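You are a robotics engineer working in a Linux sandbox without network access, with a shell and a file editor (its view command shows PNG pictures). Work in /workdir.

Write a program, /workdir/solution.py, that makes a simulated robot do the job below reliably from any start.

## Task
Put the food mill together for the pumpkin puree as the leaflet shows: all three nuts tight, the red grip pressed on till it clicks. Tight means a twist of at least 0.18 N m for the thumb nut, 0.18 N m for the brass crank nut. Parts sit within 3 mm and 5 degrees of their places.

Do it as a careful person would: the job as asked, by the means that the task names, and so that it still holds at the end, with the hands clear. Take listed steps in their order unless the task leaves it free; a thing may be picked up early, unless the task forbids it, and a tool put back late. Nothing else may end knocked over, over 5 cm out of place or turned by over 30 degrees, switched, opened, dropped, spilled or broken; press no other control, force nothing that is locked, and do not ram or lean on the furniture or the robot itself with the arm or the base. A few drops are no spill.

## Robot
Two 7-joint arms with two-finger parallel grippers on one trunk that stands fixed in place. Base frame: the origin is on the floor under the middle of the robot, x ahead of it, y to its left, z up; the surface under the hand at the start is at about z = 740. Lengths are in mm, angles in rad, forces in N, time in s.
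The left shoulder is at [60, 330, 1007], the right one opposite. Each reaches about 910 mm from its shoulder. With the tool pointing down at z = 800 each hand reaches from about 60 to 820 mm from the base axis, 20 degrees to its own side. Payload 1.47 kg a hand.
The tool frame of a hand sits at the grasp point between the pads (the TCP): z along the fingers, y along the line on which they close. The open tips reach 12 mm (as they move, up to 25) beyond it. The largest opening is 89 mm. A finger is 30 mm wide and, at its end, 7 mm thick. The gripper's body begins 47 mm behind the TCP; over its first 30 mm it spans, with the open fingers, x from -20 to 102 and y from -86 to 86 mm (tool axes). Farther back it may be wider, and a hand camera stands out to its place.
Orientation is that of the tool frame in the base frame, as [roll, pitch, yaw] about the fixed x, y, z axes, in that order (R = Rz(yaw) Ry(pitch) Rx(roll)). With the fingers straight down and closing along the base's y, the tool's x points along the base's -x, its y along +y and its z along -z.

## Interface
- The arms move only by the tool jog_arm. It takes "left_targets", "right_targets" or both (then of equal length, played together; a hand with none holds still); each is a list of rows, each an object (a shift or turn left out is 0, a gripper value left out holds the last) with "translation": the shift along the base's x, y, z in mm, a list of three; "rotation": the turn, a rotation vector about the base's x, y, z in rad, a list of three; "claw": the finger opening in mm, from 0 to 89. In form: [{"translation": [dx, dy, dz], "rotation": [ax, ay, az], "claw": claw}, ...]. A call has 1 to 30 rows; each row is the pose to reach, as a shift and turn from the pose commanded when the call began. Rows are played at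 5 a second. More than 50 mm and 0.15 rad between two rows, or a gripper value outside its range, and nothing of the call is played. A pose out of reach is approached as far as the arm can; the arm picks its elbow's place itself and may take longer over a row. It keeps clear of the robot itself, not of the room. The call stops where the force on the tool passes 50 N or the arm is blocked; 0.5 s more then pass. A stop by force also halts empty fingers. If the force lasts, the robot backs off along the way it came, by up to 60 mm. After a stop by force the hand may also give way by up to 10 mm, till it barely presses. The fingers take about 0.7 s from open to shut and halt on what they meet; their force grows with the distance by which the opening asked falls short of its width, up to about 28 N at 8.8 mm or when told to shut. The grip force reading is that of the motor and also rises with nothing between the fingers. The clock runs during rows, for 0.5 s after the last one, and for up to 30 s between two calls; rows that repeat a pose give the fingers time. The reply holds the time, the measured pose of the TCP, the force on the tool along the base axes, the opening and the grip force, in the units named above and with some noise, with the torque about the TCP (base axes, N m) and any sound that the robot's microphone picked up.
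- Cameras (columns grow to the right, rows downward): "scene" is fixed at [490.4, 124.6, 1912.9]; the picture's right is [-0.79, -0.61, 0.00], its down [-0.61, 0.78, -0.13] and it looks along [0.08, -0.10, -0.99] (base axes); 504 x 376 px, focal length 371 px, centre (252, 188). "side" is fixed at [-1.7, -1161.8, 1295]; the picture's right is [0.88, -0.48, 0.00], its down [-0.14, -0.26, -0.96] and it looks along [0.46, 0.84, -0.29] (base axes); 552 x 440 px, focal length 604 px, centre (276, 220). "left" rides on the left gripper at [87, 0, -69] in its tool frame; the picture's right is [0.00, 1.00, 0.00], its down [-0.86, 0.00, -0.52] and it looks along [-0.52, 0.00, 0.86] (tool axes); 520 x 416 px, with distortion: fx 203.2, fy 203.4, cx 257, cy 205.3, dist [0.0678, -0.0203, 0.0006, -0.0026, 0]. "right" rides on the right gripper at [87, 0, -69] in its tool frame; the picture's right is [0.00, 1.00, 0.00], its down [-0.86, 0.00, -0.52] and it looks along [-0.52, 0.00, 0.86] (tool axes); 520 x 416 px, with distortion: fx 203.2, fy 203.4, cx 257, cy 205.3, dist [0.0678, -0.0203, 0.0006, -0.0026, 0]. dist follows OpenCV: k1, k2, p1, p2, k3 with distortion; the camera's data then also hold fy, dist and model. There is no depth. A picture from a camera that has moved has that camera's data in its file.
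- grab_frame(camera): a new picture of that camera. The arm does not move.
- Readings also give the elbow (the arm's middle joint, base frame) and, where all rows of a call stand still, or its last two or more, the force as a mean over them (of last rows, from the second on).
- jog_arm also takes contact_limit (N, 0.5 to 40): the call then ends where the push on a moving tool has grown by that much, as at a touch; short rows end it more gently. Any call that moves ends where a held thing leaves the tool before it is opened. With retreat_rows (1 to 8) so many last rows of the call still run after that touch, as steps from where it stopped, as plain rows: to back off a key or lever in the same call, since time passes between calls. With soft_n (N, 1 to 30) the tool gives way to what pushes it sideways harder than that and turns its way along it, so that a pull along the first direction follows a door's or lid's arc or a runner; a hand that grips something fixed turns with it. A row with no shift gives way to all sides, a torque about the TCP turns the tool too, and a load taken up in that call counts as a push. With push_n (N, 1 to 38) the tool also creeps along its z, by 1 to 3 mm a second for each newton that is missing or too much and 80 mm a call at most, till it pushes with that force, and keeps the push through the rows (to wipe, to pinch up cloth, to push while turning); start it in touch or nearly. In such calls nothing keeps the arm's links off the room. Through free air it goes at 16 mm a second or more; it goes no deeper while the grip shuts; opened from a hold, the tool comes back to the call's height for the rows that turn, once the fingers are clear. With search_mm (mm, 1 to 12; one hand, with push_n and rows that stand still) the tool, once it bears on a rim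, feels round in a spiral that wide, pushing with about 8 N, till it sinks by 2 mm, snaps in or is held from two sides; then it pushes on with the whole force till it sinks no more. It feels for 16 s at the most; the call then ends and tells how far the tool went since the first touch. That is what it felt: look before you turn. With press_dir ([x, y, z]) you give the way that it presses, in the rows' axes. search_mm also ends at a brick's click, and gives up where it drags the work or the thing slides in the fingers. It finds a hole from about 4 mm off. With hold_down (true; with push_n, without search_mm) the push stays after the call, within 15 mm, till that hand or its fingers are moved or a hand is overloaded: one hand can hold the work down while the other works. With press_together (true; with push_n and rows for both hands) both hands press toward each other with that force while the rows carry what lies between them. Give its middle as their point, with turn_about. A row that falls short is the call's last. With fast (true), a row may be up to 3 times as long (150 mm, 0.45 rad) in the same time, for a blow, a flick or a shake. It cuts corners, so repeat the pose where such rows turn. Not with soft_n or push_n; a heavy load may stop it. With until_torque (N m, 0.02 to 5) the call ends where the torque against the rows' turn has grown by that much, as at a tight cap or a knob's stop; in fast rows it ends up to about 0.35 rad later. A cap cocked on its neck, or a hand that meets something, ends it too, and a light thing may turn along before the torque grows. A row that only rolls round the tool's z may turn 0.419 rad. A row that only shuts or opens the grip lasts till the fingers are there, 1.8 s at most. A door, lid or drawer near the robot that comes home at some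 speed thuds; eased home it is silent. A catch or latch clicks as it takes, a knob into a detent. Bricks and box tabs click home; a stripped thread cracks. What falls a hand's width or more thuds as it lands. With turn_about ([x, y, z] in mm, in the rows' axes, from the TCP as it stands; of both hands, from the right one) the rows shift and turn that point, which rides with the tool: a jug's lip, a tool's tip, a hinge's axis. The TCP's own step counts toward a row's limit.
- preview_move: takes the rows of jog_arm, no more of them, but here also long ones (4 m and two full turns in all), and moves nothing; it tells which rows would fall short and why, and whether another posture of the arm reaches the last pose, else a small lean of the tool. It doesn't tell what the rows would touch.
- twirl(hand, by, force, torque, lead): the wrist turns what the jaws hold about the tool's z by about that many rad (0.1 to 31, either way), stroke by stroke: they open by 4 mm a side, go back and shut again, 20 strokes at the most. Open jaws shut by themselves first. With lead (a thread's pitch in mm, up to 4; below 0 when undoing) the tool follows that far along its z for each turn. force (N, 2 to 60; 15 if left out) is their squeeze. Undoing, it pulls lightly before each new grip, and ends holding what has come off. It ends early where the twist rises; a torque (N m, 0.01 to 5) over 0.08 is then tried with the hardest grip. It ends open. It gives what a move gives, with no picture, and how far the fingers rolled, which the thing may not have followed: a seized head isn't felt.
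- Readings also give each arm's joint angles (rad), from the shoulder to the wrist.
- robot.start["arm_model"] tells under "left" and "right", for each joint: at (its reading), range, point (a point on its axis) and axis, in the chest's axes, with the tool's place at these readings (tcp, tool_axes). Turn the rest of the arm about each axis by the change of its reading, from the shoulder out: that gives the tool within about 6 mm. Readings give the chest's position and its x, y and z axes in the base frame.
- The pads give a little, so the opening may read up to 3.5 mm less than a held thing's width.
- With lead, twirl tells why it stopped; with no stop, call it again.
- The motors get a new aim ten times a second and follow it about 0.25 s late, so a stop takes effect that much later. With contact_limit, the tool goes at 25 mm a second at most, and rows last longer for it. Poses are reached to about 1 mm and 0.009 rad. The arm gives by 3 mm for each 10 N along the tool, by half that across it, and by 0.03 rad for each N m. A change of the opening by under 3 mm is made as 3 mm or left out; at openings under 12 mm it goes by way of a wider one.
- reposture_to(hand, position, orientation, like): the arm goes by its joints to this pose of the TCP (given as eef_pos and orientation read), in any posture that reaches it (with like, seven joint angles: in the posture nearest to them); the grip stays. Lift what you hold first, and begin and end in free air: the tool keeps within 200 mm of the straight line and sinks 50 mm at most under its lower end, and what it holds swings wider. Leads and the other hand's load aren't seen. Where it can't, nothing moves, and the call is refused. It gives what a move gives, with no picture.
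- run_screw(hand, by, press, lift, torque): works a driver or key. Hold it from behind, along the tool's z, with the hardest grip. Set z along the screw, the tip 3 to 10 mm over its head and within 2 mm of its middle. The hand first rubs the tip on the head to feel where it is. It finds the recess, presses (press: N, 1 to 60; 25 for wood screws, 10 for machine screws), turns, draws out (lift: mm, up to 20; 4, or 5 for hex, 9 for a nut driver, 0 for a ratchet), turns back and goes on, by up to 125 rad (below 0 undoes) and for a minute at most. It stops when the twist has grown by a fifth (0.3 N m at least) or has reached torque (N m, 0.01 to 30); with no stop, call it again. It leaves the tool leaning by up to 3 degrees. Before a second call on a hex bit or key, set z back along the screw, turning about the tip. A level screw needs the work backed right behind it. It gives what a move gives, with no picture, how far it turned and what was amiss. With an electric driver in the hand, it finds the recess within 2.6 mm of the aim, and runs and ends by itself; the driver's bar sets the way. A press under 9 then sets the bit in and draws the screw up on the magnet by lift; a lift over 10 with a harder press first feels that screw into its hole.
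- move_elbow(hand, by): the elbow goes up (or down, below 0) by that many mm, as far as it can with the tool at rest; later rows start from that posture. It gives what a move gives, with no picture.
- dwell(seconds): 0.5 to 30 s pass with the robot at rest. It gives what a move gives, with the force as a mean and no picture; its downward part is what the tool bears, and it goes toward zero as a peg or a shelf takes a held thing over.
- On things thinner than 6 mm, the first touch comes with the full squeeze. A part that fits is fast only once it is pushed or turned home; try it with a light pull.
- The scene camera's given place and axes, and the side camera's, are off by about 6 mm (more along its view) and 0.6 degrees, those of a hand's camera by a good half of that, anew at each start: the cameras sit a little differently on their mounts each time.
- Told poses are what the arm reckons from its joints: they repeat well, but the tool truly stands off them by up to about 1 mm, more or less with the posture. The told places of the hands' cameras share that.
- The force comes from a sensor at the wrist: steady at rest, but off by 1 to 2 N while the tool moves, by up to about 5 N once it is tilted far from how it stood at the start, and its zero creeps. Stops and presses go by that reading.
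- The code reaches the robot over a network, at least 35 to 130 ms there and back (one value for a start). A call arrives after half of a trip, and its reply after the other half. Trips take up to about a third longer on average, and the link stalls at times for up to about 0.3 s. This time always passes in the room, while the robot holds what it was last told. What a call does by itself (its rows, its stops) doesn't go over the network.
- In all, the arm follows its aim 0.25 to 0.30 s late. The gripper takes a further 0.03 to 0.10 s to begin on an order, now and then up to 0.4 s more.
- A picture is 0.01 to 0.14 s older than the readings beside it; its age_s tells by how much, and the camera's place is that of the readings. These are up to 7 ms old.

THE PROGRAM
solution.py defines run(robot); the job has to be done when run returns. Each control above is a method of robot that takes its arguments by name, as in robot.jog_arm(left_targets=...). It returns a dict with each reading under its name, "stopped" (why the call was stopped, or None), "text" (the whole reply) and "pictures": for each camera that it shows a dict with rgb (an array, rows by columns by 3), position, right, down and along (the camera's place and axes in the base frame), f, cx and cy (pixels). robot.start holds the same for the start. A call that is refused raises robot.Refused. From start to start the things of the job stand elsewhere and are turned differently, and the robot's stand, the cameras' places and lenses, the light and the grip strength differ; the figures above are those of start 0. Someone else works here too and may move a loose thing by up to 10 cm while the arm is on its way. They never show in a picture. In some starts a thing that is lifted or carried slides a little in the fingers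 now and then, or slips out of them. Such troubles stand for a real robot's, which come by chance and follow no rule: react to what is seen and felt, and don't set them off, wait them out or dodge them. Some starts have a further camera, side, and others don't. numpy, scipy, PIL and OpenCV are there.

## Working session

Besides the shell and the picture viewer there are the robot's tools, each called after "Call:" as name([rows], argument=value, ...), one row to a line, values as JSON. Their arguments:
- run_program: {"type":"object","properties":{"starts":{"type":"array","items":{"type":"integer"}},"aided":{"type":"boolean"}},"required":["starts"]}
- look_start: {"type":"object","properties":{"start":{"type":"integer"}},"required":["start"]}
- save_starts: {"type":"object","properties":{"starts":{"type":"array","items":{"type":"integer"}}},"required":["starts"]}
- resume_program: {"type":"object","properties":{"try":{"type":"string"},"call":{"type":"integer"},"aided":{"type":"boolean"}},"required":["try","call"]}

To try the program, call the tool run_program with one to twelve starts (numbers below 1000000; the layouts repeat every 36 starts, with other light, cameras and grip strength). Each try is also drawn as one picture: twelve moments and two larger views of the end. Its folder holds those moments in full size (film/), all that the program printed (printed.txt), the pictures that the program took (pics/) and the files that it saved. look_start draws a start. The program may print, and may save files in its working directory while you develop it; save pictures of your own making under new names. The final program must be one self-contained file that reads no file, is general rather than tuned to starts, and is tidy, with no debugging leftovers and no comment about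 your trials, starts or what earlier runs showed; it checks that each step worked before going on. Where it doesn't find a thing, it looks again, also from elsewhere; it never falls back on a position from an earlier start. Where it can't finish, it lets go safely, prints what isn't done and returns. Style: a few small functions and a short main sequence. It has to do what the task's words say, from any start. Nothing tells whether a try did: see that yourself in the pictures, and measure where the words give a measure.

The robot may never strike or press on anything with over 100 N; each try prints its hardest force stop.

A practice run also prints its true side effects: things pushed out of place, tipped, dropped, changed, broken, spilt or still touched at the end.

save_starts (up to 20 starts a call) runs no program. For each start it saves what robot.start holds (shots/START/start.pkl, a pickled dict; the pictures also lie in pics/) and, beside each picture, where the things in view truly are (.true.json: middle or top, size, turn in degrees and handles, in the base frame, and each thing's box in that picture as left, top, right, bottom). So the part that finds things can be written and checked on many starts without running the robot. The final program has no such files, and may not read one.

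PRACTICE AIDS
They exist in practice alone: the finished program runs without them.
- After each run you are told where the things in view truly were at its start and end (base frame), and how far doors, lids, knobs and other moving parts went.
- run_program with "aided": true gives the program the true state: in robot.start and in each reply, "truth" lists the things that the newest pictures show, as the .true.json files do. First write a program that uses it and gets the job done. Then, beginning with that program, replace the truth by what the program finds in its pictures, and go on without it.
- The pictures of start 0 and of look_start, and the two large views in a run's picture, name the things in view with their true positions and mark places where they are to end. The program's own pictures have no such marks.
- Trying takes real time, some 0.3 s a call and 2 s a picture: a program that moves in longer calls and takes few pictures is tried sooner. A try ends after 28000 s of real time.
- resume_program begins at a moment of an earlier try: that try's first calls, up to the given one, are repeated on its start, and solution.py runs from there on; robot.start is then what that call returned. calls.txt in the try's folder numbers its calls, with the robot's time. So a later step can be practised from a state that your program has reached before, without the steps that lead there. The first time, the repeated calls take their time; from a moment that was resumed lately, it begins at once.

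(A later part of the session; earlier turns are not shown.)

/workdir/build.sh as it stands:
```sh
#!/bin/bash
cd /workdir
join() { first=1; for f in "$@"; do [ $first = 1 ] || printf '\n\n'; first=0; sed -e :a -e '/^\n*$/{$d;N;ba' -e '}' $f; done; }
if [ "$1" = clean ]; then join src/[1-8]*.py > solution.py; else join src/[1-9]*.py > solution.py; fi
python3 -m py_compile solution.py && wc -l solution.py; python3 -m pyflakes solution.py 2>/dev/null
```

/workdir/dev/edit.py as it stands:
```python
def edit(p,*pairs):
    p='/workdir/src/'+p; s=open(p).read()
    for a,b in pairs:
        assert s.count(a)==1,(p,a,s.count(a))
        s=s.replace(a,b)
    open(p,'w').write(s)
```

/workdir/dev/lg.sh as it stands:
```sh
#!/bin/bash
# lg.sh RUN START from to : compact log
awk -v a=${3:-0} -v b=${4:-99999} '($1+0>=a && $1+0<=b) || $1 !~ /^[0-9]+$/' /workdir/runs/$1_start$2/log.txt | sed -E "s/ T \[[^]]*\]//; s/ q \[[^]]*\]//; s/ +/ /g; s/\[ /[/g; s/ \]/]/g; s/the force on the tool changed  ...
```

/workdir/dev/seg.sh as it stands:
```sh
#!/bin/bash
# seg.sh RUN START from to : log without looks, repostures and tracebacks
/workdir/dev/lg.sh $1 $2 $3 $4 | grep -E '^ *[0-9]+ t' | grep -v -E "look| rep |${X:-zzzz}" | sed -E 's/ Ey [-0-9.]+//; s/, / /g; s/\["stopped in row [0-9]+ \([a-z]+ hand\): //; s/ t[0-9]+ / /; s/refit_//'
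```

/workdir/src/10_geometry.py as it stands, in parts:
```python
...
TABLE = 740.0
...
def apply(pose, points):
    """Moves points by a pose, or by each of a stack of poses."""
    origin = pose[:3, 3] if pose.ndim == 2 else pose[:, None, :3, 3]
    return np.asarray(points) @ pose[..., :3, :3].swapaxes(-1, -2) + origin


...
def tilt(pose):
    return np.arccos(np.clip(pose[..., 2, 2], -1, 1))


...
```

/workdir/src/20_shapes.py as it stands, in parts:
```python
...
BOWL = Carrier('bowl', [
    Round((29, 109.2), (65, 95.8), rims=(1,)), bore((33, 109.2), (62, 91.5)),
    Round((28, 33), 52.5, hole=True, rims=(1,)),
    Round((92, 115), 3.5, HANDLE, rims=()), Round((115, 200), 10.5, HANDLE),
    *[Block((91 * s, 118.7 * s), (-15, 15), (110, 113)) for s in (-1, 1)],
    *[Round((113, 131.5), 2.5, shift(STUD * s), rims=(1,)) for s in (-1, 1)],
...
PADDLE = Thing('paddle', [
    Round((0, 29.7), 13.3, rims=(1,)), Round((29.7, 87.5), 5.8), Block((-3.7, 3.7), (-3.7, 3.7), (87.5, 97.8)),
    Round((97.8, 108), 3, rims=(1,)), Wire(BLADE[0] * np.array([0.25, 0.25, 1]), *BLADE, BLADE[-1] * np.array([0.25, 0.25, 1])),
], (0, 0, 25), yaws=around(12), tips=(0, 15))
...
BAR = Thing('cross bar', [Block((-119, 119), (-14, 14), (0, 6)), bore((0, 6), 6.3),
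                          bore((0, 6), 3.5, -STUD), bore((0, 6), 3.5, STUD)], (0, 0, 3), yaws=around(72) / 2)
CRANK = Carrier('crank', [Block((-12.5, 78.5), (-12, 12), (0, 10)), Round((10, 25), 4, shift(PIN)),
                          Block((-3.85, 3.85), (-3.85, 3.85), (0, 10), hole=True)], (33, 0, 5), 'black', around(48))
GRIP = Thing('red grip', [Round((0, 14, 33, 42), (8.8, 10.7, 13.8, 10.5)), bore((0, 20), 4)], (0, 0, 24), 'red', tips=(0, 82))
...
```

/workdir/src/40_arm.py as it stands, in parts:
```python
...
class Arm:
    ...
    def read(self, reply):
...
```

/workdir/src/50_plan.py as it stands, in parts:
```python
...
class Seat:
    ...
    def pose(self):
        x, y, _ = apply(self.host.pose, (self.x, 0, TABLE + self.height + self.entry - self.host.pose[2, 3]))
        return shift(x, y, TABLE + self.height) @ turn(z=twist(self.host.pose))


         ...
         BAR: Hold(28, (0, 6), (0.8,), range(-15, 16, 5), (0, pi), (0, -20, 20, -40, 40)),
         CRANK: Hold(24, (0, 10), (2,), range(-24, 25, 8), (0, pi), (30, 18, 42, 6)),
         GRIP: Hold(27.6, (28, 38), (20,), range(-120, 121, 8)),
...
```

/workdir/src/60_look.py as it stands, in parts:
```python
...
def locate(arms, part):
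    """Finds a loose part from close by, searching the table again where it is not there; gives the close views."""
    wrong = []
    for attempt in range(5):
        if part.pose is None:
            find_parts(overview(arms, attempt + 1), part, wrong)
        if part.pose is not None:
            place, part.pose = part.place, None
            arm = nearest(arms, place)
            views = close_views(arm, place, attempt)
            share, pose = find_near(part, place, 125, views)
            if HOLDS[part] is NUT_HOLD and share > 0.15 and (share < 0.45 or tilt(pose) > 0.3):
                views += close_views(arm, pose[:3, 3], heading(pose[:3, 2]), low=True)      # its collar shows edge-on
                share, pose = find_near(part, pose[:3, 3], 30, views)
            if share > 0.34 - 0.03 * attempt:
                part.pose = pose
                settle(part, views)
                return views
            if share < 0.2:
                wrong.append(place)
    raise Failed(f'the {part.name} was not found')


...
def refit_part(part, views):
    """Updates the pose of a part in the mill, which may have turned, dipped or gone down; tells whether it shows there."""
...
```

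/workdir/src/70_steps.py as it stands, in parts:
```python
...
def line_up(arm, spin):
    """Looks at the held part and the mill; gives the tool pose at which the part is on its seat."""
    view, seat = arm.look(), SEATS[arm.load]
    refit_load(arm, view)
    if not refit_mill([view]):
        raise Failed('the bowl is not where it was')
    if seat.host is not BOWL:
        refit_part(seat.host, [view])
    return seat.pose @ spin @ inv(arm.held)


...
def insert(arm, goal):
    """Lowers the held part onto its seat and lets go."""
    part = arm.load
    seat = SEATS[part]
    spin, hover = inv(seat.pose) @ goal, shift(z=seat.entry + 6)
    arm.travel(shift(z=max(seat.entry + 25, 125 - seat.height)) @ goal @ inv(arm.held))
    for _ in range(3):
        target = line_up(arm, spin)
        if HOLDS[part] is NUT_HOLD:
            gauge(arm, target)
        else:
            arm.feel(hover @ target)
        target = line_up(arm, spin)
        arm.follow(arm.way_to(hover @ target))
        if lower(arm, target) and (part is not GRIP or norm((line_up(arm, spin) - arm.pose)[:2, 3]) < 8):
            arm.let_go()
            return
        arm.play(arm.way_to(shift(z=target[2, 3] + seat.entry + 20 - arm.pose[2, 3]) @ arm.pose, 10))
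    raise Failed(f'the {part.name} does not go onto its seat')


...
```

```bash
cd /workdir; cat dev/edit.py; python - <<'E'
exec(open('dev/edit.py').read())
edit('50_plan.py',
("""        x, y, _ = apply(self.host.pose, (self.x, 0, TABLE + self.height + self.entry - self.host.pose[2, 3]))
""","""        base = (BOWL if self.host is PADDLE and BAR.mounted else self.host).pose        # the bar centres the shaft
        x, y, _ = apply(base, (self.x, 0, TABLE + self.height + self.entry - base[2, 3]))
"""),
("(30, 18, 42, 6))","(30, 18, 42, 6, 54))"))
edit('70_steps.py',
("""    if seat.host is not BOWL:
        refit_part(seat.host, [view])""","""    if arm.load in (PADDLE, CRANK, GRIP):
        refit_part(seat.host, [view])"""),
("(part is not GRIP or norm((line_up(arm, spin) - arm.pose)[:2, 3]) < 8)","(not seat.travel or norm((line_up(arm, spin) - arm.pose)[:2, 3]) < 6.5)"))
edit('60_look.py',("tilt(pose) > 0.3):","tilt(pose) > 0.15):"))
E
./build.sh; grep -n "def gauge" -A10 src/70_steps.py | head -3; W=160 dev/seg.sh 029 61 700 790 | grep -E "= part|screw|set_crank|TQ|plan" | cut -c1-130 | tail -32
```

```text
def edit(p,*pairs):
    p='/workdir/src/'+p; s=open(p).read()
    for a,b in pairs:
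        assert s.count(a)==1,(p,a,s.count(a))
        s=s.replace(a,b)
    open(p,'w').write(s)
1885 solution.py
43:def gauge(arm, target):
44-    """Sets the held nut off centre on the tip of its thread, to learn how high it sits in the fingers."""
45-    tip = shift(*4.4 * target[:3, 1] + SEATS[arm.load].entry * UP) @ target
 700 TQ 38.80 tq 0.02 gap 25.7 z 883.2 nut -159 bowl -95 [675.0 -35.0] paddle -101 crank -94
 705 TQ 39.19 tq 0.09 gap 25.4 z 886.6 nut 178 bowl -95 [675.0 -35.0] paddle -102 crank -94
 707 TQ 39.60 tq 0.09 gap 26.1 z 886.2 nut 170 bowl -95 [675.0 -35.0] paddle -102 crank -94
 709 TQ 39.99 tq 0.21 gap 24.6 z 886.3 nut 168 bowl -95 [675.0 -35.0] paddle -102 crank -94
 714 TQ 40.38 tq 0.07 gap 26.1 z 885.8 nut 145 bowl -95 [676.0 -35.0] paddle -102 crank -95
 716 TQ 40.79 tq 0.07 gap 26.1 z 885.9 nut 127 bowl -95 [676.0 -35.0] paddle -102 crank -95
 718 TQ 41.17 tq 0.34 gap 25.0 z 886.1 nut 125 bowl -95 [676.0 -35.0] paddle -104 crank -96
 722 = part True m0.61/59 brass nut [663.7 -60.1 880.1] y-94.5 t0.1 ERR [1.7 0.9 -0.9] (y126 t2)
 722 = screw True brass nut
 733 = part True m0.64/244 crank [660.3 -90.8 874.9] y-94.5 t1.0 ERR [0.3 0.2 -0.1] (y-95 t1)
 740 = plan_carry 2.35 left lean 20>72 yaw 24>-35 goal [657.6 -123.9 875.]
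 751 = part True m0.41/61 crank [658.5 -91.3 875.9] y-95.4 t0.3 ERR [-1.5 -0.3 0.9] (y-95 t1)
 753 = part True m0.38/34 crank [658.8 -90.7 876.] y-95.6 t0.0 ERR [-1.2 0.3 1.] (y-95 t1)
 756 = part True m0.37/15 crank [659.3 -91.6 876.] y-94.5 t0.0 ERR [-0.7 1.4 1.] (y-93 t2)
 759 = part True m0.51/92 crank [659.1 -91.2 876.] y-94.3 t1.0 ERR [-0.9 -0.2 1.] (y-93 t1)
 759 = part True m0.53/62 red grip [655.1 -124.5 896.3] y-94.3 t0.6 ERR [-2.9 0.5 2.3] (y158 t1)
 764 = part True m0.50/125 crank [661.5 -91.2 875.9] y-91.1 t0.2 ERR [1.5 -0.2 0.9] (y-93 t1)
 764 = part True m0.61/61 red grip [661. -124.1 896.1] y-91.1 t0.2 ERR [3. 0.9 2.1] (y158 t1)
 769 > set_crank 
 775 = part True m0.52/244 crank [662.3 -90.7 875.6] y-90.8 t0.5 ERR [1.3 0.3 0.6] (y-91 t1)
 775 = part True m0.59/151 paddle [679.1 -59. 828.2] y-97.1 t1.1 ERR [3.1 1. -1.8] (y-99 t1)
 775 = set_crank SET
```

```bash
cd /workdir; for s in 61 56 54 66; do echo == $s; awk '/> fasten_crank/{f=1} f' runs/029_start$s/log.txt | grep -E 'TQ|> screw' | sed -E 's/ +/ /g; s/^ ?[0-9]+ t[0-9]+ w[0-9]+//; s/ gap [0-9.]+//; s/ nut.*paddle/ p/; s/ TQ//; s/ tq//; s/ crank / c/; s/ z / z/; s/> screw/\n/' | tr '\n' '|' | cut -c1-1500; echo; done
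```

```text
== 61
 | right arc 10 pitch 0| 0.79 0.02 z885.5 p -92 c-94| 6.77 0.02 z885.7 p -92 c-94| 12.78 0.02 z885.8 p -92 c-94| 18.76 0.03 z885.9 p -93 c-94| 24.74 0.03 z885.8 p -94 c-94| 30.72 0.03 z883.7 p -90 c-94| | right arc 10 pitch 0| 36.39 0.02 z883.8 p -95 c-93| 36.79 0.05 z885.9 p -101 c-94| 37.18 0.04 z885.5 p -101 c-93| 37.59 0.06 z885.2 p -101 c-94| 37.99 -0.00 z884.7 p -101 c-94| 38.39 0.10 z883.5 p -101 c-94| 38.80 0.02 z883.2 p -101 c-94| 39.19 0.09 z886.6 p -102 c-94| 39.60 0.09 z886.2 p -102 c-94| 39.99 0.21 z886.3 p -102 c-94| 40.38 0.07 z885.8 p -102 c-95| 40.79 0.07 z885.9 p -102 c-95| 41.17 0.34 z886.1 p -104 c-96|

== 56
 | right arc 8 pitch 0| 0.81 0.03 z885.8 p -103 c-102| 6.36 0.05 z885.1 p -102 c-102| 6.50 0.04 z885.1 p -102 c-102| 12.08 0.04 z885.2 p -103 c-102| 18.47 0.05 z885.6 p -101 c-102| 18.59 0.03 z885.6 p -101 c-102| 24.07 0.03 z885.5 p -102 c-102| 24.20 0.04 z885.6 p -102 c-102| 27.79 0.07 z883.9 p -102 c-102| 30.58 0.03 z885.1 p -102 c-102| 30.71 0.03 z885.1 p -102 c-102| | right arc 8 pitch 0| 36.25 0.02 z885.1 p -95 c-101| 36.65 0.01 z885.0 p -96 c-101| 36.78 0.03 z884.9 p -96 c-101| 37.18 0.01 z884.3 p -95 c-101| 37.58 0.02 z884.2 p -95 c-101| 37.71 0.01 z884.0 p -96 c-101| 38.11 0.04 z884.9 p -95 c-100| 38.51 0.02 z884.8 p -95 c-100| 38.64 0.02 z884.8 p -95 c-100| 39.03 0.02 z884.6 p -95 c-100| 39.44 0.03 z884.4 p -95 c-100| 39.57 0.02 z884.4 p -95 c-100| 39.96 0.03 z885.3 p -94 c-100| 40.36 0.04 z885.2 p -94 c-100| 40.50 0.01 z885.1 p -94 c-100| 40.89 0.02 z884.9 p -95 c-99| 41.30 0.02 z884.8 p -96 c-99| 41.42 0.04 z884.7 p -96 c-99| 41.82 0.03 z885.2 p -96 c-99| 42.21 0.03 z885.0 p -97 c-99| | right arc 8 pitch 0| 42.40 0.03 z885.4 p -97 c-97| 42.81 0.06 z885.2 p -97 c-97| 42.93 0.04 z885.2 p -97 c-97| 43.33 0.05 z885.3 p -97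 c-97| 43.73 0.09 z885.1 p -98 c-97| 43.87 0.09 z884.9 p -97 c-97| 44.27 0.10 z885.9 p -97 c-97| 44.66 0.36 z886.0 p -99 c-99|

== 54
 | left arc 25 pitch 0| 0.80 0.02 z885.3 p -95 c-95| 6.39 0.03 z882.9 p -97 c-95| 12.77 0.01 z885.1 p -97 c-94| 18.36 0.01 z885.0 p -97 c-94| 24.75 0.01 z885.1 p -93 c-94| 30.35 0.04 z884.8 p -92 c-94| | left arc 25 pitch 0| 36.39 0.01 z885.2 p -93 c-94| 36.79 0.03 z885.0 p -93 c-94| 37.20 0.04 z885.0 p -93 c-94| 37.60 0.03 z886.1 p -93 c-93| 37.99 0.08 z885.9 p -93 c-93| 38.39 0.08 z885.6 p -93 c-93| 38.80 0.11 z885.2 p -93 c-93| 39.20 0.18 z885.3 p -93 c-93| 39.59 0.22 z885.2 p -93 c-93| 39.99 0.18 z885.0 p -93 c-93| 40.39 0.27 z884.8 p -94 c-93| 40.77 0.27 z886.6 p -96 c-96|

== 66
 | right arc 10 pitch 0| 0.79 0.02 z885.4 p -94 c-95| 6.77 0.03 z886.1 p -95 c-95| 12.75 0.03 z886.3 p -94 c-95| 18.73 0.01 z885.5 p -94 c-95| 24.71 0.03 z885.5 p -95 c-95| 30.69 0.03 z885.2 p -97 c-94| | right arc 10 pitch 0| 36.39 0.06 z883.4 p -93 c-94| 36.79 0.08 z884.9 p -94 c-94| 37.18 0.07 z884.7 p -95 c-95| 37.59 0.11 z884.5 p -95 c-95| 37.99 0.06 z886.3 p -95 c-94| 38.39 0.01 z886.3 p -95 c-94| 38.79 -0.08 z886.4 p -95 c-93| 39.19 -0.06 z885.7 p -95 c-94| 39.57 0.30 z884.1 p -97 c-96|
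```

Call:
run_program(starts=[50,68,42,47,49,53,58,62], aided=true)

```text
start 50: the program ran to its end; ended at 1234 s after 764 calls; force stops 0; side effects: none; picture: runs/030_start50/film.png
truly, at the start (base frame, mm): food mill bowl middle [727.0, 116.0, 806.0], turned -90.0 degrees; sieve disc middle [642.0, 321.0, 750.0], turned -92.0 degrees; mill paddle middle [557.0, -166.0, 794.0], turned 73.0 degrees; bearing sleeve middle [903.0, -148.0, 763.0], turned 72.0 degrees; cross bar middle [715.0, 475.0, 758.0], turned 0.0 degrees; mill crank middle [667.0, 540.0, 752.0], turned 13.0 degrees; thumb nut middle [760.0, -162.0, 755.0], turned 89.0 degrees; thumb nut middle [547.0, 86.0, 747.0], turned 130.0 degrees; brass crank nut middle [631.0, -63.0, 755.0], turned -113.0 degrees; crank grip middle [748.0, 344.0, 753.0], turned 74.0 degrees
truly, at the end (base frame, mm): food mill bowl middle [717.0, 109.0, 806.0], turned -102.0 degrees; sieve disc middle [701.0, 89.0, 784.0], turned -119.0 degrees; mill paddle middle [716.0, 85.0, 830.0], turned -104.0 degrees; bearing sleeve middle [702.0, 89.0, 830.0], turned 72.0 degrees; cross bar middle [701.0, 88.0, 857.0], turned -102.0 degrees; mill crank middle [696.0, 56.0, 875.0], turned -100.0 degrees; thumb nut middle [679.0, -17.0, 867.0], turned 31.0 degrees; thumb nut middle [722.0, 191.0, 867.0], turned 147.0 degrees; brass crank nut middle [702.0, 88.0, 880.0], turned 81.0 degrees; crank grip middle [690.0, 23.0, 894.0], turned 100.0 degrees
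Trying again: the right hand fell short (out of reach).

start 68: the program ran to its end; ended at 1261 s after 818 calls; force stops 0; side effects: none; picture: runs/030_start68/film.png
truly, at the start (base frame, mm): food mill bowl middle [627.0, -35.0, 806.0], turned -90.0 degrees; sieve disc middle [456.0, 98.0, 750.0], turned -90.0 degrees; mill paddle middle [389.0, -296.0, 794.0], turned 175.0 degrees; bearing sleeve middle [414.0, -50.0, 763.0], turned 68.0 degrees; cross bar middle [664.0, 364.0, 758.0], turned -38.0 degrees; mill crank middle [673.0, 251.0, 757.0], turned 2.0 degrees; thumb nut middle [434.0, -372.0, 752.0], turned -170.0 degrees; thumb nut middle [825.0, -325.0, 747.0], turned -90.0 degrees; brass crank nut middle [669.0, -269.0, 749.0], turned -31.0 degrees; crank grip middle [652.0, 151.0, 753.0], turned 82.0 degrees
truly, at the end (base frame, mm): food mill bowl middle [625.0, -37.0, 806.0], turned -95.0 degrees; sieve disc middle [611.0, -60.0, 784.0], turned -94.0 degrees; mill paddle middle [626.0, -62.0, 830.0], turned -95.0 degrees; bearing sleeve middle [612.0, -60.0, 830.0], turned 13.0 degrees; cross bar middle [611.0, -61.0, 857.0], turned -95.0 degrees; mill crank middle [609.0, -93.0, 875.0], turned -95.0 degrees; thumb nut middle [620.0, 44.0, 867.0], turned -70.0 degrees; thumb nut middle [602.0, -167.0, 867.0], turned 176.0 degrees; brass crank nut middle [612.0, -61.0, 881.0], turned -169.0 degrees; crank grip middle [606.0, -127.0, 893.0], turned 149.0 degrees; mill parts board middle [534.0, -282.0, 750.0], turned -81.0 degrees; clear panel cover middle [605.0, -445.0, 768.0], turned 0.0 degrees
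Trying again: the first thumb nut is not seen on its seat.
Trying again: the first thumb nut lies where no hand can take it.

start 42: the program ran to its end; ended at 1462 s after 1017 calls; force stops 0; side effects: none; picture: runs/030_start42/film.png
truly, at the start (base frame, mm): food mill bowl middle [644.0, -46.0, 806.0], turned -91.0 degrees; sieve disc middle [423.0, 37.0, 750.0], turned -79.0 degrees; mill paddle middle [597.0, -307.0, 802.0], turned 86.0 degrees; bearing sleeve middle [490.0, -320.0, 771.0], turned -162.0 degrees; cross bar middle [615.0, 325.0, 758.0], turned 0.0 degrees; mill crank middle [688.0, 166.0, 752.0], turned -158.0 degrees; thumb nut middle [817.0, -312.0, 747.0], turned -65.0 degrees; thumb nut middle [668.0, -309.0, 755.0], turned 148.0 degrees; brass crank nut middle [485.0, -94.0, 747.0], turned -71.0 degrees; crank grip middle [650.0, 388.0, 753.0], turned 5.0 degrees; mill parts board middle [609.0, -278.0, 750.0], turned -91.0 degrees; clear panel cover middle [605.0, -445.0, 768.0], turned 0.0 degrees; ribbed rest middle [615.0, 300.0, 747.0], turned -90.0 degrees
truly, at the end (base frame, mm): food mill bowl middle [644.0, -45.0, 806.0], turned -96.0 degrees; sieve disc middle [630.0, -68.0, 784.0], turned -99.0 degrees; mill paddle middle [644.0, -67.0, 830.0], turned -84.0 degrees; bearing sleeve middle [630.0, -68.0, 830.0], turned -72.0 degrees; cross bar middle [629.0, -70.0, 857.0], turned -96.0 degrees; mill crank middle [636.0, -102.0, 875.0], turned -80.0 degrees; thumb nut middle [619.0, -175.0, 867.0], turned -106.0 degrees; thumb nut middle [640.0, 36.0, 867.0], turned -173.0 degrees; brass crank nut middle [630.0, -70.0, 881.0], turned -168.0 degrees; crank grip middle [601.0, -77.0, 789.0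], turned 44.0 degrees; mill parts board middle [609.0, -278.0, 750.0], turned -91.0 degrees; ribbed rest middle [615.0, 300.0, 747.0], turned -90.0 degrees; leaflet middle [879.0, -15.0, 873.0], turned -89.0 degrees
Trying again: the cross bar slipped out of the fingers.
Trying again: the first thumb nut is not where it was.
Trying again: the red grip is not seen on its seat.
Trying again: the red grip was not found.
CRASH  in assemble
    carry(arms, part, avoid)
    ~~~~~^^^^^^^^^^^^^^^^^^^
  File "solution.py", line 1764, in g
    r = f(*a, **kw)
  File "solution.py", line 1455, in carry
    views = locate(arms, part)
  File "solution.py", line 1770, in g
    raise RuntimeError('dev guard')
RuntimeError: dev guard

start 47: the program ran to its end; ended at 1169 s after 749 calls; force stops 0; side effects: none; picture: runs/030_start47/film.png
truly, at the start (base frame, mm): food mill bowl middle [628.0, -38.0, 806.0], turned -89.0 degrees; sieve disc middle [545.0, 155.0, 750.0], turned -90.0 degrees; mill paddle middle [584.0, -306.0, 802.0], turned -53.0 degrees; bearing sleeve middle [394.0, -130.0, 763.0], turned 88.0 degrees; cross bar middle [680.0, 336.0, 758.0], turned -24.0 degrees; mill crank middle [734.0, 211.0, 752.0], turned -160.0 degrees; thumb nut middle [469.0, -174.0, 747.0], turned 41.0 degrees; thumb nut middle [801.0, -340.0, 747.0], turned -70.0 degrees; brass crank nut middle [698.0, -313.0, 755.0], turned 95.0 degrees; crank grip middle [421.0, 215.0, 753.0], turned 8.0 degrees; mill parts board middle [617.0, -284.0, 750.0], turned -88.0 degrees; clear panel cover middle [605.0, -445.0, 768.0], turned 0.0 degrees
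truly, at the end (base frame, mm): food mill bowl middle [624.0, -41.0, 806.0], turned -91.0 degrees; sieve disc middle [614.0, -66.0, 784.0], turned -121.0 degrees; mill paddle middle [626.0, -62.0, 831.0], turned -72.0 degrees; bearing sleeve middle [612.0, -67.0, 830.0], turned 69.0 degrees; cross bar middle [611.0, -67.0, 857.0], turned -91.0 degrees; mill crank middle [779.0, 308.0, 755.0], turned -119.0 degrees; thumb nut middle [614.0, 39.0, 867.0], turned 66.0 degrees; thumb nut middle [611.0, -173.0, 867.0], turned -92.0 degrees; brass crank nut middle [698.0, -313.0, 755.0], turned 95.0 degrees; crank grip middle [421.0, 215.0, 753.0], turned 8.0 degrees; mill parts board middle [617.0, -284.0, 750.0], turned -88.0 degrees; clear panel cover middle [605.0, -445.0, 768.0], turned 0.0 degrees
Trying again: the crank slipped out of the fingers.
Trying again: the left hand fell short (out of reach).
Trying again: the left hand fell short (out of reach).
Trying again: the crank slipped out of the fingers.
CRASH fasten)
    ~~~~~~~~^^^^^^^^^^^^^^^^^^^^
  File "solution.py", line 1764, in g
    r = f(*a, **kw)
  File "solution.py", line 1650, in assemble
    carry(arms, part, avoid)
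    ~~~~~^^^^^^^^^^^^^^^^^^^
  File "solution.py", line 1770, in g
    raise RuntimeError('dev guard')
RuntimeError: dev guard

start 49: the program ran to its end; ended at 1080 s after 692 calls; force stops 0; side effects: none; picture: runs/030_start49/film.png
truly, at the start (base frame, mm): food mill bowl middle [627.0, 14.0, 806.0], turned -90.0 degrees; sieve disc middle [663.0, 227.0, 750.0], turned -75.0 degrees; mill paddle middle [470.0, -242.0, 802.0], turned -146.0 degrees; bearing sleeve middle [584.0, -269.0, 771.0], turned -48.0 degrees; cross bar middle [726.0, 412.0, 758.0], turned -2.0 degrees; mill crank middle [526.0, 419.0, 752.0], turned -179.0 degrees; thumb nut middle [705.0, -199.0, 755.0], turned 146.0 degrees; thumb nut middle [792.0, -250.0, 747.0], turned 93.0 degrees; brass crank nut middle [894.0, -245.0, 747.0], turned 118.0 degrees; crank grip middle [463.0, 139.0, 753.0], turned 128.0 degrees; mill parts board middle [579.0, -230.0, 750.0], turned -98.0 degrees; clear panel cover middle [605.0, -395.0, 768.0], turned 0.0 degrees
truly, at the end (base frame, mm): food mill bowl middle [627.0, 12.0, 806.0], turned -94.0 degrees; sieve disc middle [612.0, -11.0, 784.0], turned -93.0 degrees; mill paddle middle [627.0, -12.0, 830.0], turned -93.0 degrees; bearing sleeve middle [613.0, -11.0, 830.0], turned -2.0 degrees; cross bar middle [613.0, -13.0, 857.0], turned -94.0 degrees; mill crank middle [611.0, -45.0, 875.0], turned -93.0 degrees; thumb nut middle [607.0, -119.0, 867.0], turned -176.0 degrees; thumb nut middle [620.0, 93.0, 867.0], turned 114.0 degrees; brass crank nut middle [613.0, -12.0, 881.0], turned -25.0 degrees; crank grip middle [609.0, -79.0, 894.0], turned -162.0 degrees; clear panel cover middle [605.0, -395.0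, 768.0], turned 0.0 degrees; mill parts board middle [579.0, -230.0, 750.0], turned -98.0 degrees
Trying again: the fingers missed the sieve disc.

start 53: the program ran to its end; ended at 1570 s after 1133 calls; force stops 0; side effects: none; picture: runs/030_start53/film.png
truly, at the start (base frame, mm): food mill bowl middle [629.0, 8.0, 806.0], turned -89.0 degrees; sieve disc middle [531.0, 215.0, 750.0], turned -100.0 degrees; mill paddle middle [575.0, -225.0, 802.0], turned -90.0 degrees; bearing sleeve middle [739.0, -344.0, 763.0], turned 80.0 degrees; cross bar middle [615.0, 375.0, 758.0], turned 0.0 degrees; mill crank middle [682.0, 449.0, 752.0], turned -138.0 degrees; thumb nut middle [476.0, -28.0, 747.0], turned -177.0 degrees; thumb nut middle [786.0, -280.0, 747.0], turned -13.0 degrees; brass crank nut middle [358.0, -188.0, 747.0], turned 117.0 degrees; crank grip middle [701.0, 252.0, 753.0], turned 106.0 degrees; mill parts board middle [615.0, -225.0, 750.0], turned -90.0 degrees; clear panel cover middle [605.0, -395.0, 768.0], turned 0.0 degrees
truly, at the end (base frame, mm): food mill bowl middle [625.0, 7.0, 806.0], turned -92.0 degrees; sieve disc middle [612.0, -16.0, 784.0], turned -117.0 degrees; mill paddle middle [626.0, -15.0, 830.0], turned -86.0 degrees; bearing sleeve middle [612.0, -16.0, 830.0], turned 50.0 degrees; cross bar middle [612.0, -17.0, 857.0], turned -92.0 degrees; mill crank middle [616.0, -49.0, 875.0], turned -83.0 degrees; thumb nut middle [609.0, -124.0, 867.0], turned 90.0 degrees; thumb nut middle [616.0, 88.0, 867.0], turned -88.0 degrees; brass crank nut middle [612.0, -17.0, 881.0], turned -76.0 degrees; crank grip middle [579.0, -31.0, 789.0], turned -26.0 degrees; mill parts board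 middle [614.0, -225.0, 750.0], turned -90.0 degrees; leaflet middle [872.0, -29.0, 873.0], turned -91.0 degrees; ribbed rest middle [616.0, 348.0, 747.0], turned -89.0 degrees
Trying again: the red grip is not seen on its seat.
Trying again: the red grip was not found.
Trying again: the red grip was not found.
Trying again: the red grip was not found.
CRASH  in assemble
    carry(arms, part, avoid)
    ~~~~~^^^^^^^^^^^^^^^^^^^
  File "solution.py", line 1764, in g
    r = f(*a, **kw)
  File "solution.py", line 1455, in carry
    views = locate(arms, part)
  File "solution.py", line 1770, in g
    raise RuntimeError('dev guard')
RuntimeError: dev guard

start 58: the program ran to its end; ended at 1093 s after 716 calls; force stops 0; side effects: none; picture: runs/030_start58/film.png
truly, at the start (base frame, mm): food mill bowl middle [649.0, 60.0, 806.0], turned -88.0 degrees; sieve disc middle [468.0, 240.0, 750.0], turned -110.0 degrees; mill paddle middle [461.0, -186.0, 802.0], turned 117.0 degrees; bearing sleeve middle [728.0, -255.0, 763.0], turned -178.0 degrees; cross bar middle [681.0, 452.0, 758.0], turned -19.0 degrees; mill crank middle [621.0, 419.0, 767.0], turned -19.0 degrees; thumb nut middle [682.0, -174.0, 755.0], turned -170.0 degrees; thumb nut middle [562.0, -219.0, 755.0], turned -5.0 degrees; brass crank nut middle [880.0, -256.0, 747.0], turned -127.0 degrees; crank grip middle [635.0, 298.0, 753.0], turned -119.0 degrees; mill parts board middle [570.0, -179.0, 750.0], turned -90.0 degrees; clear panel cover middle [605.0, -345.0, 768.0], turned 0.0 degrees
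truly, at the end (base frame, mm): food mill bowl middle [645.0, 60.0, 806.0], turned -93.0 degrees; sieve disc middle [632.0, 36.0, 784.0], turned -127.0 degrees; mill paddle middle [646.0, 35.0, 830.0], turned -93.0 degrees; bearing sleeve middle [631.0, 35.0, 830.0], turned 138.0 degrees; cross bar middle [631.0, 34.0, 857.0], turned -93.0 degrees; mill crank middle [630.0, 2.0, 875.0], turned -92.0 degrees; thumb nut middle [637.0, 141.0, 867.0], turned -170.0 degrees; thumb nut middle [627.0, -71.0, 867.0], turned -109.0 degrees; brass crank nut middle [632.0, 35.0, 881.0], turned 42.0 degrees; crank grip middle [629.0, -31.0, 893.0], turned 151.0 degrees; clear panel cover middle [605.0, -345.0, 768.0], turned 0.0 degrees; mill parts board middle [567.0, -175.0, 750.0], turned -88.0 degrees
Trying again: the cross bar slipped out of the fingers.

start 62: the program ran to its end; ended at 525 s after 320 calls; force stops 0; side effects: none; picture: runs/030_start62/film.png
truly, at the start (base frame, mm): food mill bowl middle [677.0, 15.0, 806.0], turned -90.0 degrees; sieve disc middle [511.0, 151.0, 750.0], turned -94.0 degrees; mill paddle middle [541.0, -249.0, 802.0], turned -116.0 degrees; bearing sleeve middle [754.0, -181.0, 771.0], turned -68.0 degrees; cross bar middle [665.0, 375.0, 758.0], turned 0.0 degrees; mill crank middle [683.0, 437.0, 752.0], turned 27.0 degrees; thumb nut middle [535.0, -50.0, 747.0], turned 177.0 degrees; thumb nut middle [896.0, -331.0, 747.0], turned 28.0 degrees; brass crank nut middle [698.0, -224.0, 755.0], turned 142.0 degrees; crank grip middle [672.0, 212.0, 753.0], turned -167.0 degrees
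truly, at the end (base frame, mm): food mill bowl middle [678.0, 10.0, 806.0], turned -93.0 degrees; sieve disc middle [663.0, -16.0, 784.0], turned -114.0 degrees; mill paddle middle [678.0, -16.0, 830.0], turned -92.0 degrees; bearing sleeve middle [662.0, -15.0, 830.0], turned -53.0 degrees; cross bar middle [664.0, -15.0, 857.0], turned -93.0 degrees; mill crank middle [683.0, 437.0, 752.0], turned 27.0 degrees; thumb nut middle [660.0, -121.0, 867.0], turned 134.0 degrees; thumb nut middle [896.0, -331.0, 747.0], turned 28.0 degrees; brass crank nut middle [698.0, -224.0, 755.0], turned 142.0 degrees; crank grip middle [672.0, 212.0, 753.0], turned -167.0 degrees; ribbed rest middle [665.0, 350.0, 747.0], turned -90.0 degrees
Trying again: the sieve disc slipped out of the fingers.
Trying again: the second thumb nut lies where no hand can take it.
Trying again: the second thumb nut lies where no hand can take it.
Trying again: the second thumb nut lies where no hand can take it.
CRASH fasten)
    ~~~~~~~~^^^^^^^^^^^^^^^^^^^^
  File "solution.py", line 1764, in g
    r = f(*a, **kw)
  File "solution.py", line 1650, in assemble
    carry(arms, part, avoid)
    ~~~~~^^^^^^^^^^^^^^^^^^^
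  File "solution.py", line 1770, in g
    raise RuntimeError('dev guard')
RuntimeError: dev guard
```

```bash
cd /workdir; for s in 42 53; do echo == $s; a=$(grep '> assemble red' runs/030_start$s/log.txt | awk '{print $1}'); b=$(grep 'FAILED in carry the red grip is not seen' runs/030_start$s/log.txt | awk '{print $1}'); W=165 dev/seg.sh 030 $s $((a+12)) $b | grep -v -E "= mill" | cut -c1-165; done
```

```text
== 42
 713 = find 0.61 red grip [650.2 391. 751.1] y9.5 t91.3 ERR [0.2 0. -1.9] (y59 t84)
 713 = settle red grip [650.2 391. 753.6] y9.5 t91.3 ERR [0.2 0. 0.6] (y59 t84)
 713 = plan_carry 3.46 left lean 28>64 yaw 5>-171 goal [622.1 -135.5 875.]
 713 > pick red grip
 715 . l 3 [600.3 395.9 820.3] [173.3 -27. 6.2] F [-0.2 -0.6 -0.5] g 46.4 
 717 . l 17 {cl: 4} [627.2 390. 771.8] [173.2 -26.8 7.7] F [0.0 -0.3 -1.0] g 46.4 
 718 . l 2 [627.4 390.1 771.9] [173. -26.4 7.8] F [-0.2 -0.3 -0.9] g 27.5 
 718 = pick m0.52 gap 27.5 red grip [650.1 390.8 753.5] y10.9 t90.5 ERR [0.1 -0.2 0.5] (y59 t84)
 718 > insert 
 719 . l 4 [627.1 389.6 866.8] [173.1 -26.4 7.7] F [-0.3 -0.4 -0.9] g 27.5 
 723 . l 2 [603.8 -137.4 957.3] [179.7 63.8 -171.5] F [0.0 -1.2 0.3] g 27.5 
 724 = load from [30.9 -0.9 35.9] moved [5.8 1.4 -3.1] [-0.5 0.9 0.5] red grip [617.2 -134.9 930.9] y-171.2 t1.2 ERR [-5.8 0.1 -2.1] (y-163 t6)
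 724 load match 0.59/64
 724 = part True m0.53/130 crank [623.9 -101.8 874.4] y-96.9 t0.3 ERR [-2.1 0.2 -0.6] (y-96 t1)
 725 . l 9 {cl: 4} [606.2 -137.3 941.5] [-179. 65.1 -170.8] F [0.0 -1.2 0.2] g 27.5 
 726 = load from [36.7 0.5 32.8] moved [0.1 0.5 0.1] [-0. -0.3 0.4] red grip [620.1 -134.8 915.3] y-171.9 t0.8 ERR [-5.9 0.2 -1.7] (y-163 t7)
 726 load match 0.57/64
 726 = part False m0.32/127 crank [623.5 -100.9 874.4] y-95.9 t0.3 ERR [-2.5 1.1 -0.6] (y-96 t1)
 727 . l 2 [605.8 -136.3 941.5] [-177.5 64.8 -168.9] F [-0.1 -1.2 0.1] g 27.5 
 728 . l 9 {cl: 4} [606.1 -137.4 932.5] [-176.3 64.5 -167.4] F [-0.1 -1.5 1.4] g 27.5 TOUCH
 728 > pass_rim above 10.2
 729 . l 2 [606.5 -135.6 935.8] [-179. 64.1 -169.9] F [-0.2 -1.1 0.0] g 27.5 
 730 . l 6 {cl: 4} [606.4 -136.6 932.6] [-178.2 64.5 -169.3] F [0.0 -1.8 1.5] g 27.5 TOUCH
 731 . l 12 {'push_n': 4} [606.4 -136.5 932.4] [-177.8 64.7 -168.8] F [-0.3 -2.4 3.3] g 27.5 
 732 . l 2 [606.2 -140.4 934.6] [-178.4 64.6 -169.3] F [-0.1 -1.2 0.0] g 27.5 
 733 . l 5 {cl: 4} [606.3 -141.3 932.3] [-177.2 64.3 -168.3] F [-0.1 -1.5 1.0] g 27.5 TOUCH
 734 . l 12 {'push_n': 4} [606. -142.1 932.3] [-176.9 64.4 -168.] F [-0.1 -1.8 3.7] g 27.5 
 735 . l 2 [606.8 -130.8 933.8] [-178.6 64.1 -169.6] F [0.1 -1.2 0.2] g 27.5 
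 736 . l 5 {cl: 4} [607.3 -133.5 932.2] [-176.8 64.9 -168.] F [0.0 -1.3 0.9] g 27.5 TOUCH
 737 . l 12 {'push_n': 4} [607.2 -133.9 932.] [-176.5 65.1 -167.7] F [-0.1 -1.3 3.7] g 27.5 
 738 . l 2 [609. -136.3 934.3] [-177.9 64.3 -169.] F [-0.1 -1.1 0.1] g 27.5 
 739 . l 5 {cl: 4} [609.3 -137.7 932.3] [-177.2 64.5 -168.2] F [-0.2 -1.4 1.0] g 27.5 TOUCH
 740 . l 12 {'push_n': 4} [608.9 -138.6 932.2] [-176.9 64.6 -168.] F [-0.1 -1.2 3.2] g 27.5 
 741 . l 2 [603.9 -134.9 934.6] [-178.2 64.3 -169.3] F [0.2 -1.2 0.0] g 27.5 
 742 . l 5 {cl: 4} [604.3 -137.4 931.6] [-177.5 64.5 -168.7] F [0.1 -1.4 1.2] g 27.5 TOUCH
 743 . l 12 {'push_n': 4} [604.4 -137.8 931.4] [-177.2 64.7 -168.4] F [-0.1 -1.4 3.2] g 27.5 
 744 . l 2 [608.4 -140.7 934.5] [-178.6 64.3 -169.7] F [0.1 -1.3 0.1] g 27.5 
 745 . l 5 {cl: 4} [608.9 -142.5 931.8] [-177.5 64.5 -168.3] F [-0.1 -1.3 1.2] g 27.5 TOUCH
 746 . l 12 {'push_n': 4} [608.9 -143. 931.7] [-177. 64.7 -167.9] F [0.0 -2.1 3.7] g 27.5 
 747 . l 2 [603.1 -139.9 933.8] [-178.9 64.3 -169.5] F [0.2 -1.1 0.0] g 27.5 
 748 . l 5 {cl: 4} [604. -141.4 930.6] [-177.2 64.7 -168.5] F [-0.2 -1.8 3.2] g 27.5 
 748 = pass_rim True above 8.3
 749 . l 10 {cl: 4} [604.4 -140.6 931.] [-177.2 64.6 -168.5] F [-0.1 -1.7 1.6] g 27.5 TOUCH
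 749 > pass_rim above 8.7
 750 . l 2 [605.9 -136.5 932.8] [-178.5 64.5 -169.1] F [0.0 -1.3 0.0] g 27.5 
 751 . l 5 {cl: 4} [605.8 -137.3 931.4] [-177.8 64.6 -168.6] F [-0.1 -1.9 1.4] g 27.5 TOUCH
 752 . l 12 {'push_n': 4} [606. -137.3 931.1] [-177.2 64.8 -168.2] F [0.1 -2.9 3.6] g 27.5 
 753 . l 2 [606.9 -139.8 933.1] [-178.5 64. -169.2] F [0.0 -1.3 0.2] g 27.5 
 754 . l 5 {cl: 4} [605.4 -141.9 930.5] [-177.8 65.1 -168.8] F [0.2 -1.2 0.8] g 27.5 TOUCH
 755 . l 12 {'push_n': 4} [606.3 -141.9 930.1] [-177.3 65.4 -168.4] F [-0.2 -1.8 3.7] g 27.5 
 756 . l 2 [606.3 -132.4 933.1] [-178.4 64. -169.4] F [0.0 -1.4 -0.2] g 27.5 
 757 . l 5 {cl: 4} [607.8 -133. 931.2] [-178. 64.8 -169.1] F [-0.1 -2.0 1.3] g 27.5 TOUCH
 758 . l 12 {'push_n': 4} [607.9 -133.6 930.6] [-177.7 64.9 -168.9] F [0.0 -1.8 3.0] g 27.5 
 759 . l 2 [608.8 -136. 932.2] [-177.8 64.3 -169.] F [0.0 -1.3 0.1] g 27.5 
 760 . l 5 {cl: 4} [609. -138.2 930.7] [-176.6 64.7 -167.5] F [-0.1 -1.6 1.1] g 27.5 TOUCH
 761 . l 12 {'push_n': 4} [608.5 -139.1 930.2] [-176.2 64.8 -167.2] F [0.1 -1.8 3.2] g 27.5 
 762 . l 2 [604.3 -135.5 932.5] [-178.9 64.4 -169.7] F [0.1 -1.3 0.3] g 27.5 
 763 . l 5 {cl: 4} [604.3 -137. 930.2] [-177.1 64.9 -168.] F [-0.1 -1.6 1.2] g 27.5 TOUCH
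 764 . l 12 {'push_n': 4} [604.6 -137.4 930.] [-176.5 65.1 -167.5] F [0.0 -1.7 3.6] g 27.5 
 765 . l 2 [608.3 -140.9 932.3] [-178. 64.2 -168.9] F [-0.2 -1.4 0.4] g 27.5 
 766 . l 5 {cl: 4} [608.9 -142.3 930.6] [-177.3 64.6 -168.4] F [0.2 -1.6 1.1] g 27.5 TOUCH
 767 . l 12 {'push_n': 4} [608.7 -142.8 930.5] [-177. 64.7 -168.1] F [-0.2 -1.8 3.6] g 27.5 
 768 . l 2 [603. -140.4 932.6] [-178.3 64. -169.3] F [0.1 -1.5 0.3] g 27.5 
 769 . l 5 {cl: 4} [603.6 -142.3 929.7] [-177.8 64.7 -169.] F [0.1 -1.6 1.2] g 27.5 TOUCH
 769 = pass_rim True above 7.4
 770 . l 9 {cl: 4} [604. -142.4 929.7] [-177.9 64.7 -169.] F [0.1 -1.5 1.3] g 27.5 TOUCH
 770 > pass_rim above 7.4
 771 . l 2 [606.2 -136.1 932.4] [-177.9 64.6 -169.] F [0.0 -1.4 0.1] g 27.5 
 772 . l 5 {cl: 4} [606.3 -137.6 929.9] [-177.1 65. -168.3] F [0.4 -1.6 1.2] g 27.5 TOUCH
 773 . l 12 {'push_n': 4} [606.4 -137.8 929.7] [-176.6 65.3 -167.9] F [0.0 -1.7 3.6] g 27.5 
 774 . l 2 [605.7 -140.4 931.2] [-178.4 64.2 -169.5] F [0.0 -1.4 0.3] g 27.5 
 775 . l 5 {cl: 4} [606.1 -142.3 929.9] [-177.3 64.6 -168.1] F [0.0 -1.3 0.8] g 27.5 TOUCH
 776 . l 12 {'push_n': 4} [605.9 -142.7 929.8] [-177. 64.8 -167.9] F [0.1 -1.7 3.1] g 27.5 
 777 . l 2 [606.7 -131.2 931.] [-177.9 64.1 -168.8] F [0.1 -1.4 0.6] g 27.5 
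 778 . l 5 {cl: 4} [607.9 -132.9 929.7] [-177. 65.1 -168.1] F [0.0 -1.8 1.2] g 27.5 TOUCH
 779 . l 12 {'push_n': 4} [607.7 -133.4 929.5] [-176.5 65.3 -167.6] F [-0.1 -2.4 3.7] g 27.5 
 780 . l 2 [608.8 -136.4 931.4] [-178.4 64.2 -169.3] F [-0.1 -1.5 0.3] g 27.5 
 781 . l 5 {cl: 4} [609.8 -137.6 930.] [-177.4 64.5 -168.4] F [-0.1 -1.4 1.2] g 27.5 TOUCH
 782 . l 12 {'push_n': 4} [609.2 -139.1 929.5] [-177. 64.8 -168.1] F [0.1 -2.0 3.9] g 27.5 
 783 . l 2 [604.8 -135.2 932.6] [-178.1 64. -169.2] F [0.2 -1.1 0.3] g 27.5 
 784 . l 5 {cl: 4} [604.1 -135.9 924.5] [-178.1 64.6 -168.7] F [0.3 -1.3 0.3] g 27.5 
 784 = pass_rim True above 2.2
 785 . l 7 {cl: 4} [604.1 -137.1 916.5] [-177.5 64.8 -168.8] F [0.1 -2.4 3.1] g 27.5 
 785 = lower True above -5.8
 786 = load from [36.8 1. 32.8] moved [0.9 -0.2 -0.] [0.1 -0.1 -1.] red grip [617.4 -134.6 889.4] y-170.9 t1.1 ERR [-6.6 0.4 -2.6] (y-162 t10)
 786 load match 0.57/65
 786 = part False m0.31/92 crank [622.1 -99.8 874.4] y-96.5 t0.3 ERR [-13.9 3.2 -0.6] (y-80 t2)
 787 . l 4 [603.8 -136.7 916.8] [-177.9 64.7 -169.1] F [0.1 -1.4 0.4] g 45.6 
 787 = insert 
 788 . l 5 [604. -136.3 961.5] [-177.9 64.7 -169.1] F [0.1 -1.3 0.1] g 45.6 
 789 = part False m0.21/153 crank [623.3 -104.4 874.4] y-96.6 t0.3 ERR [-12.7 -2.4 -0.6] (y-80 t2)
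 789 = sits False red grip
 789 FAILED in carry the red grip is not seen on its seat
== 53
 613 = find 0.53 red grip [703.4 254.5 752.] y-16.6 t78.7 ERR [0.4 2.5 -1.] (y52 t84)
 613 = settle red grip [703.1 255.3 751.9] y-16.1 t82.0 ERR [0.1 3.3 -1.1] (y52 t84)
 613 = plan_carry 3.72 left lean 15>72 yaw 110>-165 goal [613.5 -83.2 875.]
 613 > pick red grip
 615 . l 2 [697.1 224.5 825.4] [167.4 -9.5 110.6] F [1.6 0.6 0.6] g 45.5 
 617 . l 17 {cl: 4} [704.9 236.6 773.2] [168.3 -7.1 110.5] F [1.6 0.4 0.4] g 45.5 
 618 . l 2 [704.5 236.6 773.1] [167.9 -6.9 110.5] F [2.1 1.0 0.9] g 28.1 
 618 = pick m0.39 gap 28.1 red grip [703.6 254.5 752.4] y-16.2 t79.4 ERR [0.6 2.5 -0.6] (y52 t84)
 618 > insert 
 619 . l 4 [704.7 236.5 868.3] [168.1 -7. 110.4] F [1.8 0.4 0.5] g 28.1 
 623 . l 2 [596.2 -88.6 955.2] [179.3 71.7 -165.9] F [1.8 0.3 0.6] g 28.1 
 624 = load from [34.5 0.6 29.6] moved [0.5 -0.8 4.1] [0.4 -7.2 -1.2] red grip [614.1 -83.6 932.2] y59.6 t6.8 ERR [2.1 1.4 -2.8] (y173 t5)
 624 load match 0.54/67
 624 = part True m0.41/131 crank [610.8 -52.3 874.9] y-88.6 t0.8 ERR [-2.2 -3.3 -0.1] (y-90 t1)
 625 . l 9 {cl: 4} [597.4 -90.9 940.2] [177.5 65. -165.7] F [1.4 0.1 0.2] g 28.1 
 626 = load from [35. -0.2 33.7] moved [-1.1 -0.4 0.4] [0. -0.1 -0.3] red grip [613.2 -85.8 916.] y61.6 t0.4 ERR [3.2 1.2 -2.] (y175 t11)
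 626 load match 0.44/65
 626 = part True m0.58/126 crank [613.6 -48.2 874.5] y-89.9 t0.5 ERR [0.6 0.8 -0.5] (y-90 t1)
 627 . l 2 [598. -85.4 940.2] [177.3 64.6 -167.2] F [1.8 0.3 0.2] g 28.1 
 628 . l 9 {cl: 4} [597.5 -86.3 932.] [178.1 64.9 -166.5] F [1.6 -0.1 1.2] g 28.1 TOUCH
 628 > pass_rim above 11.8
 629 . l 2 [597.4 -85.8 934.3] [175.4 64.5 -169.] F [2.1 0.2 0.3] g 28.1 
 630 . l 5 {cl: 4} [597.9 -87.4 931.3] [177.1 65.2 -167.6] F [1.5 0.7 1.1] g 28.1 TOUCH
 631 . l 12 {'push_n': 4} [597.5 -88.2 931.2] [177.5 65.4 -167.3] F [1.7 -0.4 4.0] g 28.1 
 632 . l 2 [598.1 -90.4 934.4] [176.7 64.7 -167.9] F [1.6 0.3 -0.1] g 28.1 
 633 . l 5 {cl: 4} [598. -91.7 931.1] [177.4 65. -167.4] F [1.4 -0.1 1.2] g 28.1 TOUCH
 634 . l 12 {'push_n': 4} [598.2 -91.7 931.] [177.5 65.1 -167.3] F [1.9 0.1 3.2] g 28.1 
 635 . l 2 [597.6 -80.8 933.6] [177.1 64.6 -167.7] F [1.6 0.7 0.4] g 28.1 
 636 . l 5 {cl: 4} [598. -83.4 931.3] [177. 65.2 -167.5] F [2.1 0.9 1.0] g 28.1 TOUCH
 637 . l 12 {'push_n': 4} [598.2 -83.8 931.2] [177.6 65.3 -167.] F [1.9 -0.1 3.5] g 28.1 
 638 . l 2 [600.2 -85.9 934.1] [176.5 64.4 -168.] F [1.3 0.3 0.2] g 28.1 
 639 . l 5 {cl: 4} [599.9 -86.3 931.9] [177.1 64.9 -167.9] F [2.2 -0.2 2.1] g 28.1 TOUCH
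 640 . l 12 {'push_n': 4} [599.9 -86.1 931.5] [177.3 65. -167.8] F [1.9 -1.2 3.6] g 27.6 
 641 . l 2 [595.7 -86.2 934.3] [176.8 64.5 -167.8] F [1.2 0.6 0.0] g 27.6 
 642 . l 5 {cl: 4} [595.7 -87.8 931.3] [177.6 64.8 -167.2] F [1.5 0.1 0.7] g 27.6 TOUCH
 643 . l 12 {'push_n': 4} [595.7 -88.1 931.1] [178. 65. -166.9] F [1.4 0.2 3.8] g 27.6 
 644 . l 2 [600.2 -89.9 933.7] [176.1 64.4 -168.6] F [1.7 0.4 0.0] g 27.6 
 645 . l 5 {cl: 4} [600.2 -91.8 931.3] [178.1 65. -166.8] F [1.8 0.4 1.4] g 27.6 TOUCH
 646 . l 12 {'push_n': 4} [599.9 -92.3 931.2] [178.3 65.2 -166.7] F [1.6 -0.1 2.6] g 27.6 
 647 . l 2 [595.4 -90.5 933.9] [176.5 64.6 -167.8] F [2.2 0.5 0.2] g 27.6 
 648 . l 5 {cl: 4} [595. -91.1 931.7] [177.1 64.7 -167.9] F [1.9 -0.3 2.4] g 27.6 TOUCH
 649 . l 12 {'push_n': 4} [595.2 -91.3 931.4] [177.3 64.8 -167.8] F [1.8 -1.0 3.4] g 27.6 
 650 . l 2 [600.5 -81.1 934.2] [176.8 64.6 -167.7] F [1.6 0.5 0.0] g 27.6 
 651 . l 5 {cl: 4} [600.5 -82.5 931.1] [177.4 64.9 -167.2] F [1.7 0.3 1.0] g 27.6 TOUCH
 652 . l 12 {'push_n': 4} [600.6 -83.5 931.] [177.9 65.1 -166.8] F [1.3 0.1 3.7] g 27.6 
 653 . l 2 [594.4 -81.2 934.2] [175.9 64.4 -168.6] F [1.9 0.3 -0.2] g 27.6 
 654 . l 5 {cl: 4} [595.8 -81. 927.2] [177.4 64.8 -167.3] F [1.7 0.3 0.5] g 27.6 
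 654 = pass_rim True above 7.0
 655 . l 9 {cl: 4} [595.9 -82.4 916.8] [177.9 65. -166.8] F [1.8 0.5 1.0] g 27.6 TOUCH
 655 = lower True above -3.4
 656 = load from [33.9 -0.5 34.2] moved [1.4 -0.6 -0.2] [0.1 0.2 -0.9] red grip [611.2 -78.2 891.4] y60.4 t1.3 ERR [3.2 0.8 -2.6] (y173 t11)
 656 load match 0.55/66
 656 = part False m0.29/88 crank [611.3 -47.7 874.5] y-89.8 t0.5 ERR [-4.7 3.3 -0.5] (y-83 t2)
 657 . l 4 [595.9 -82.5 917.8] [177.9 65. -166.8] F [2.0 0.2 0.2] g 45.5 
 657 = insert 
 658 . l 5 [595.8 -82. 963.1] [177.9 65. -166.8] F [1.7 0.2 0.2] g 45.5 
 659 = part False m0.29/145 crank [613.5 -53.8 874.5] y-89.7 t0.5 ERR [-2.5 -4.8 -0.5] (y-83 t1)
 659 = sits False red grip
 659 FAILED in carry the red grip is not seen on its seat
```

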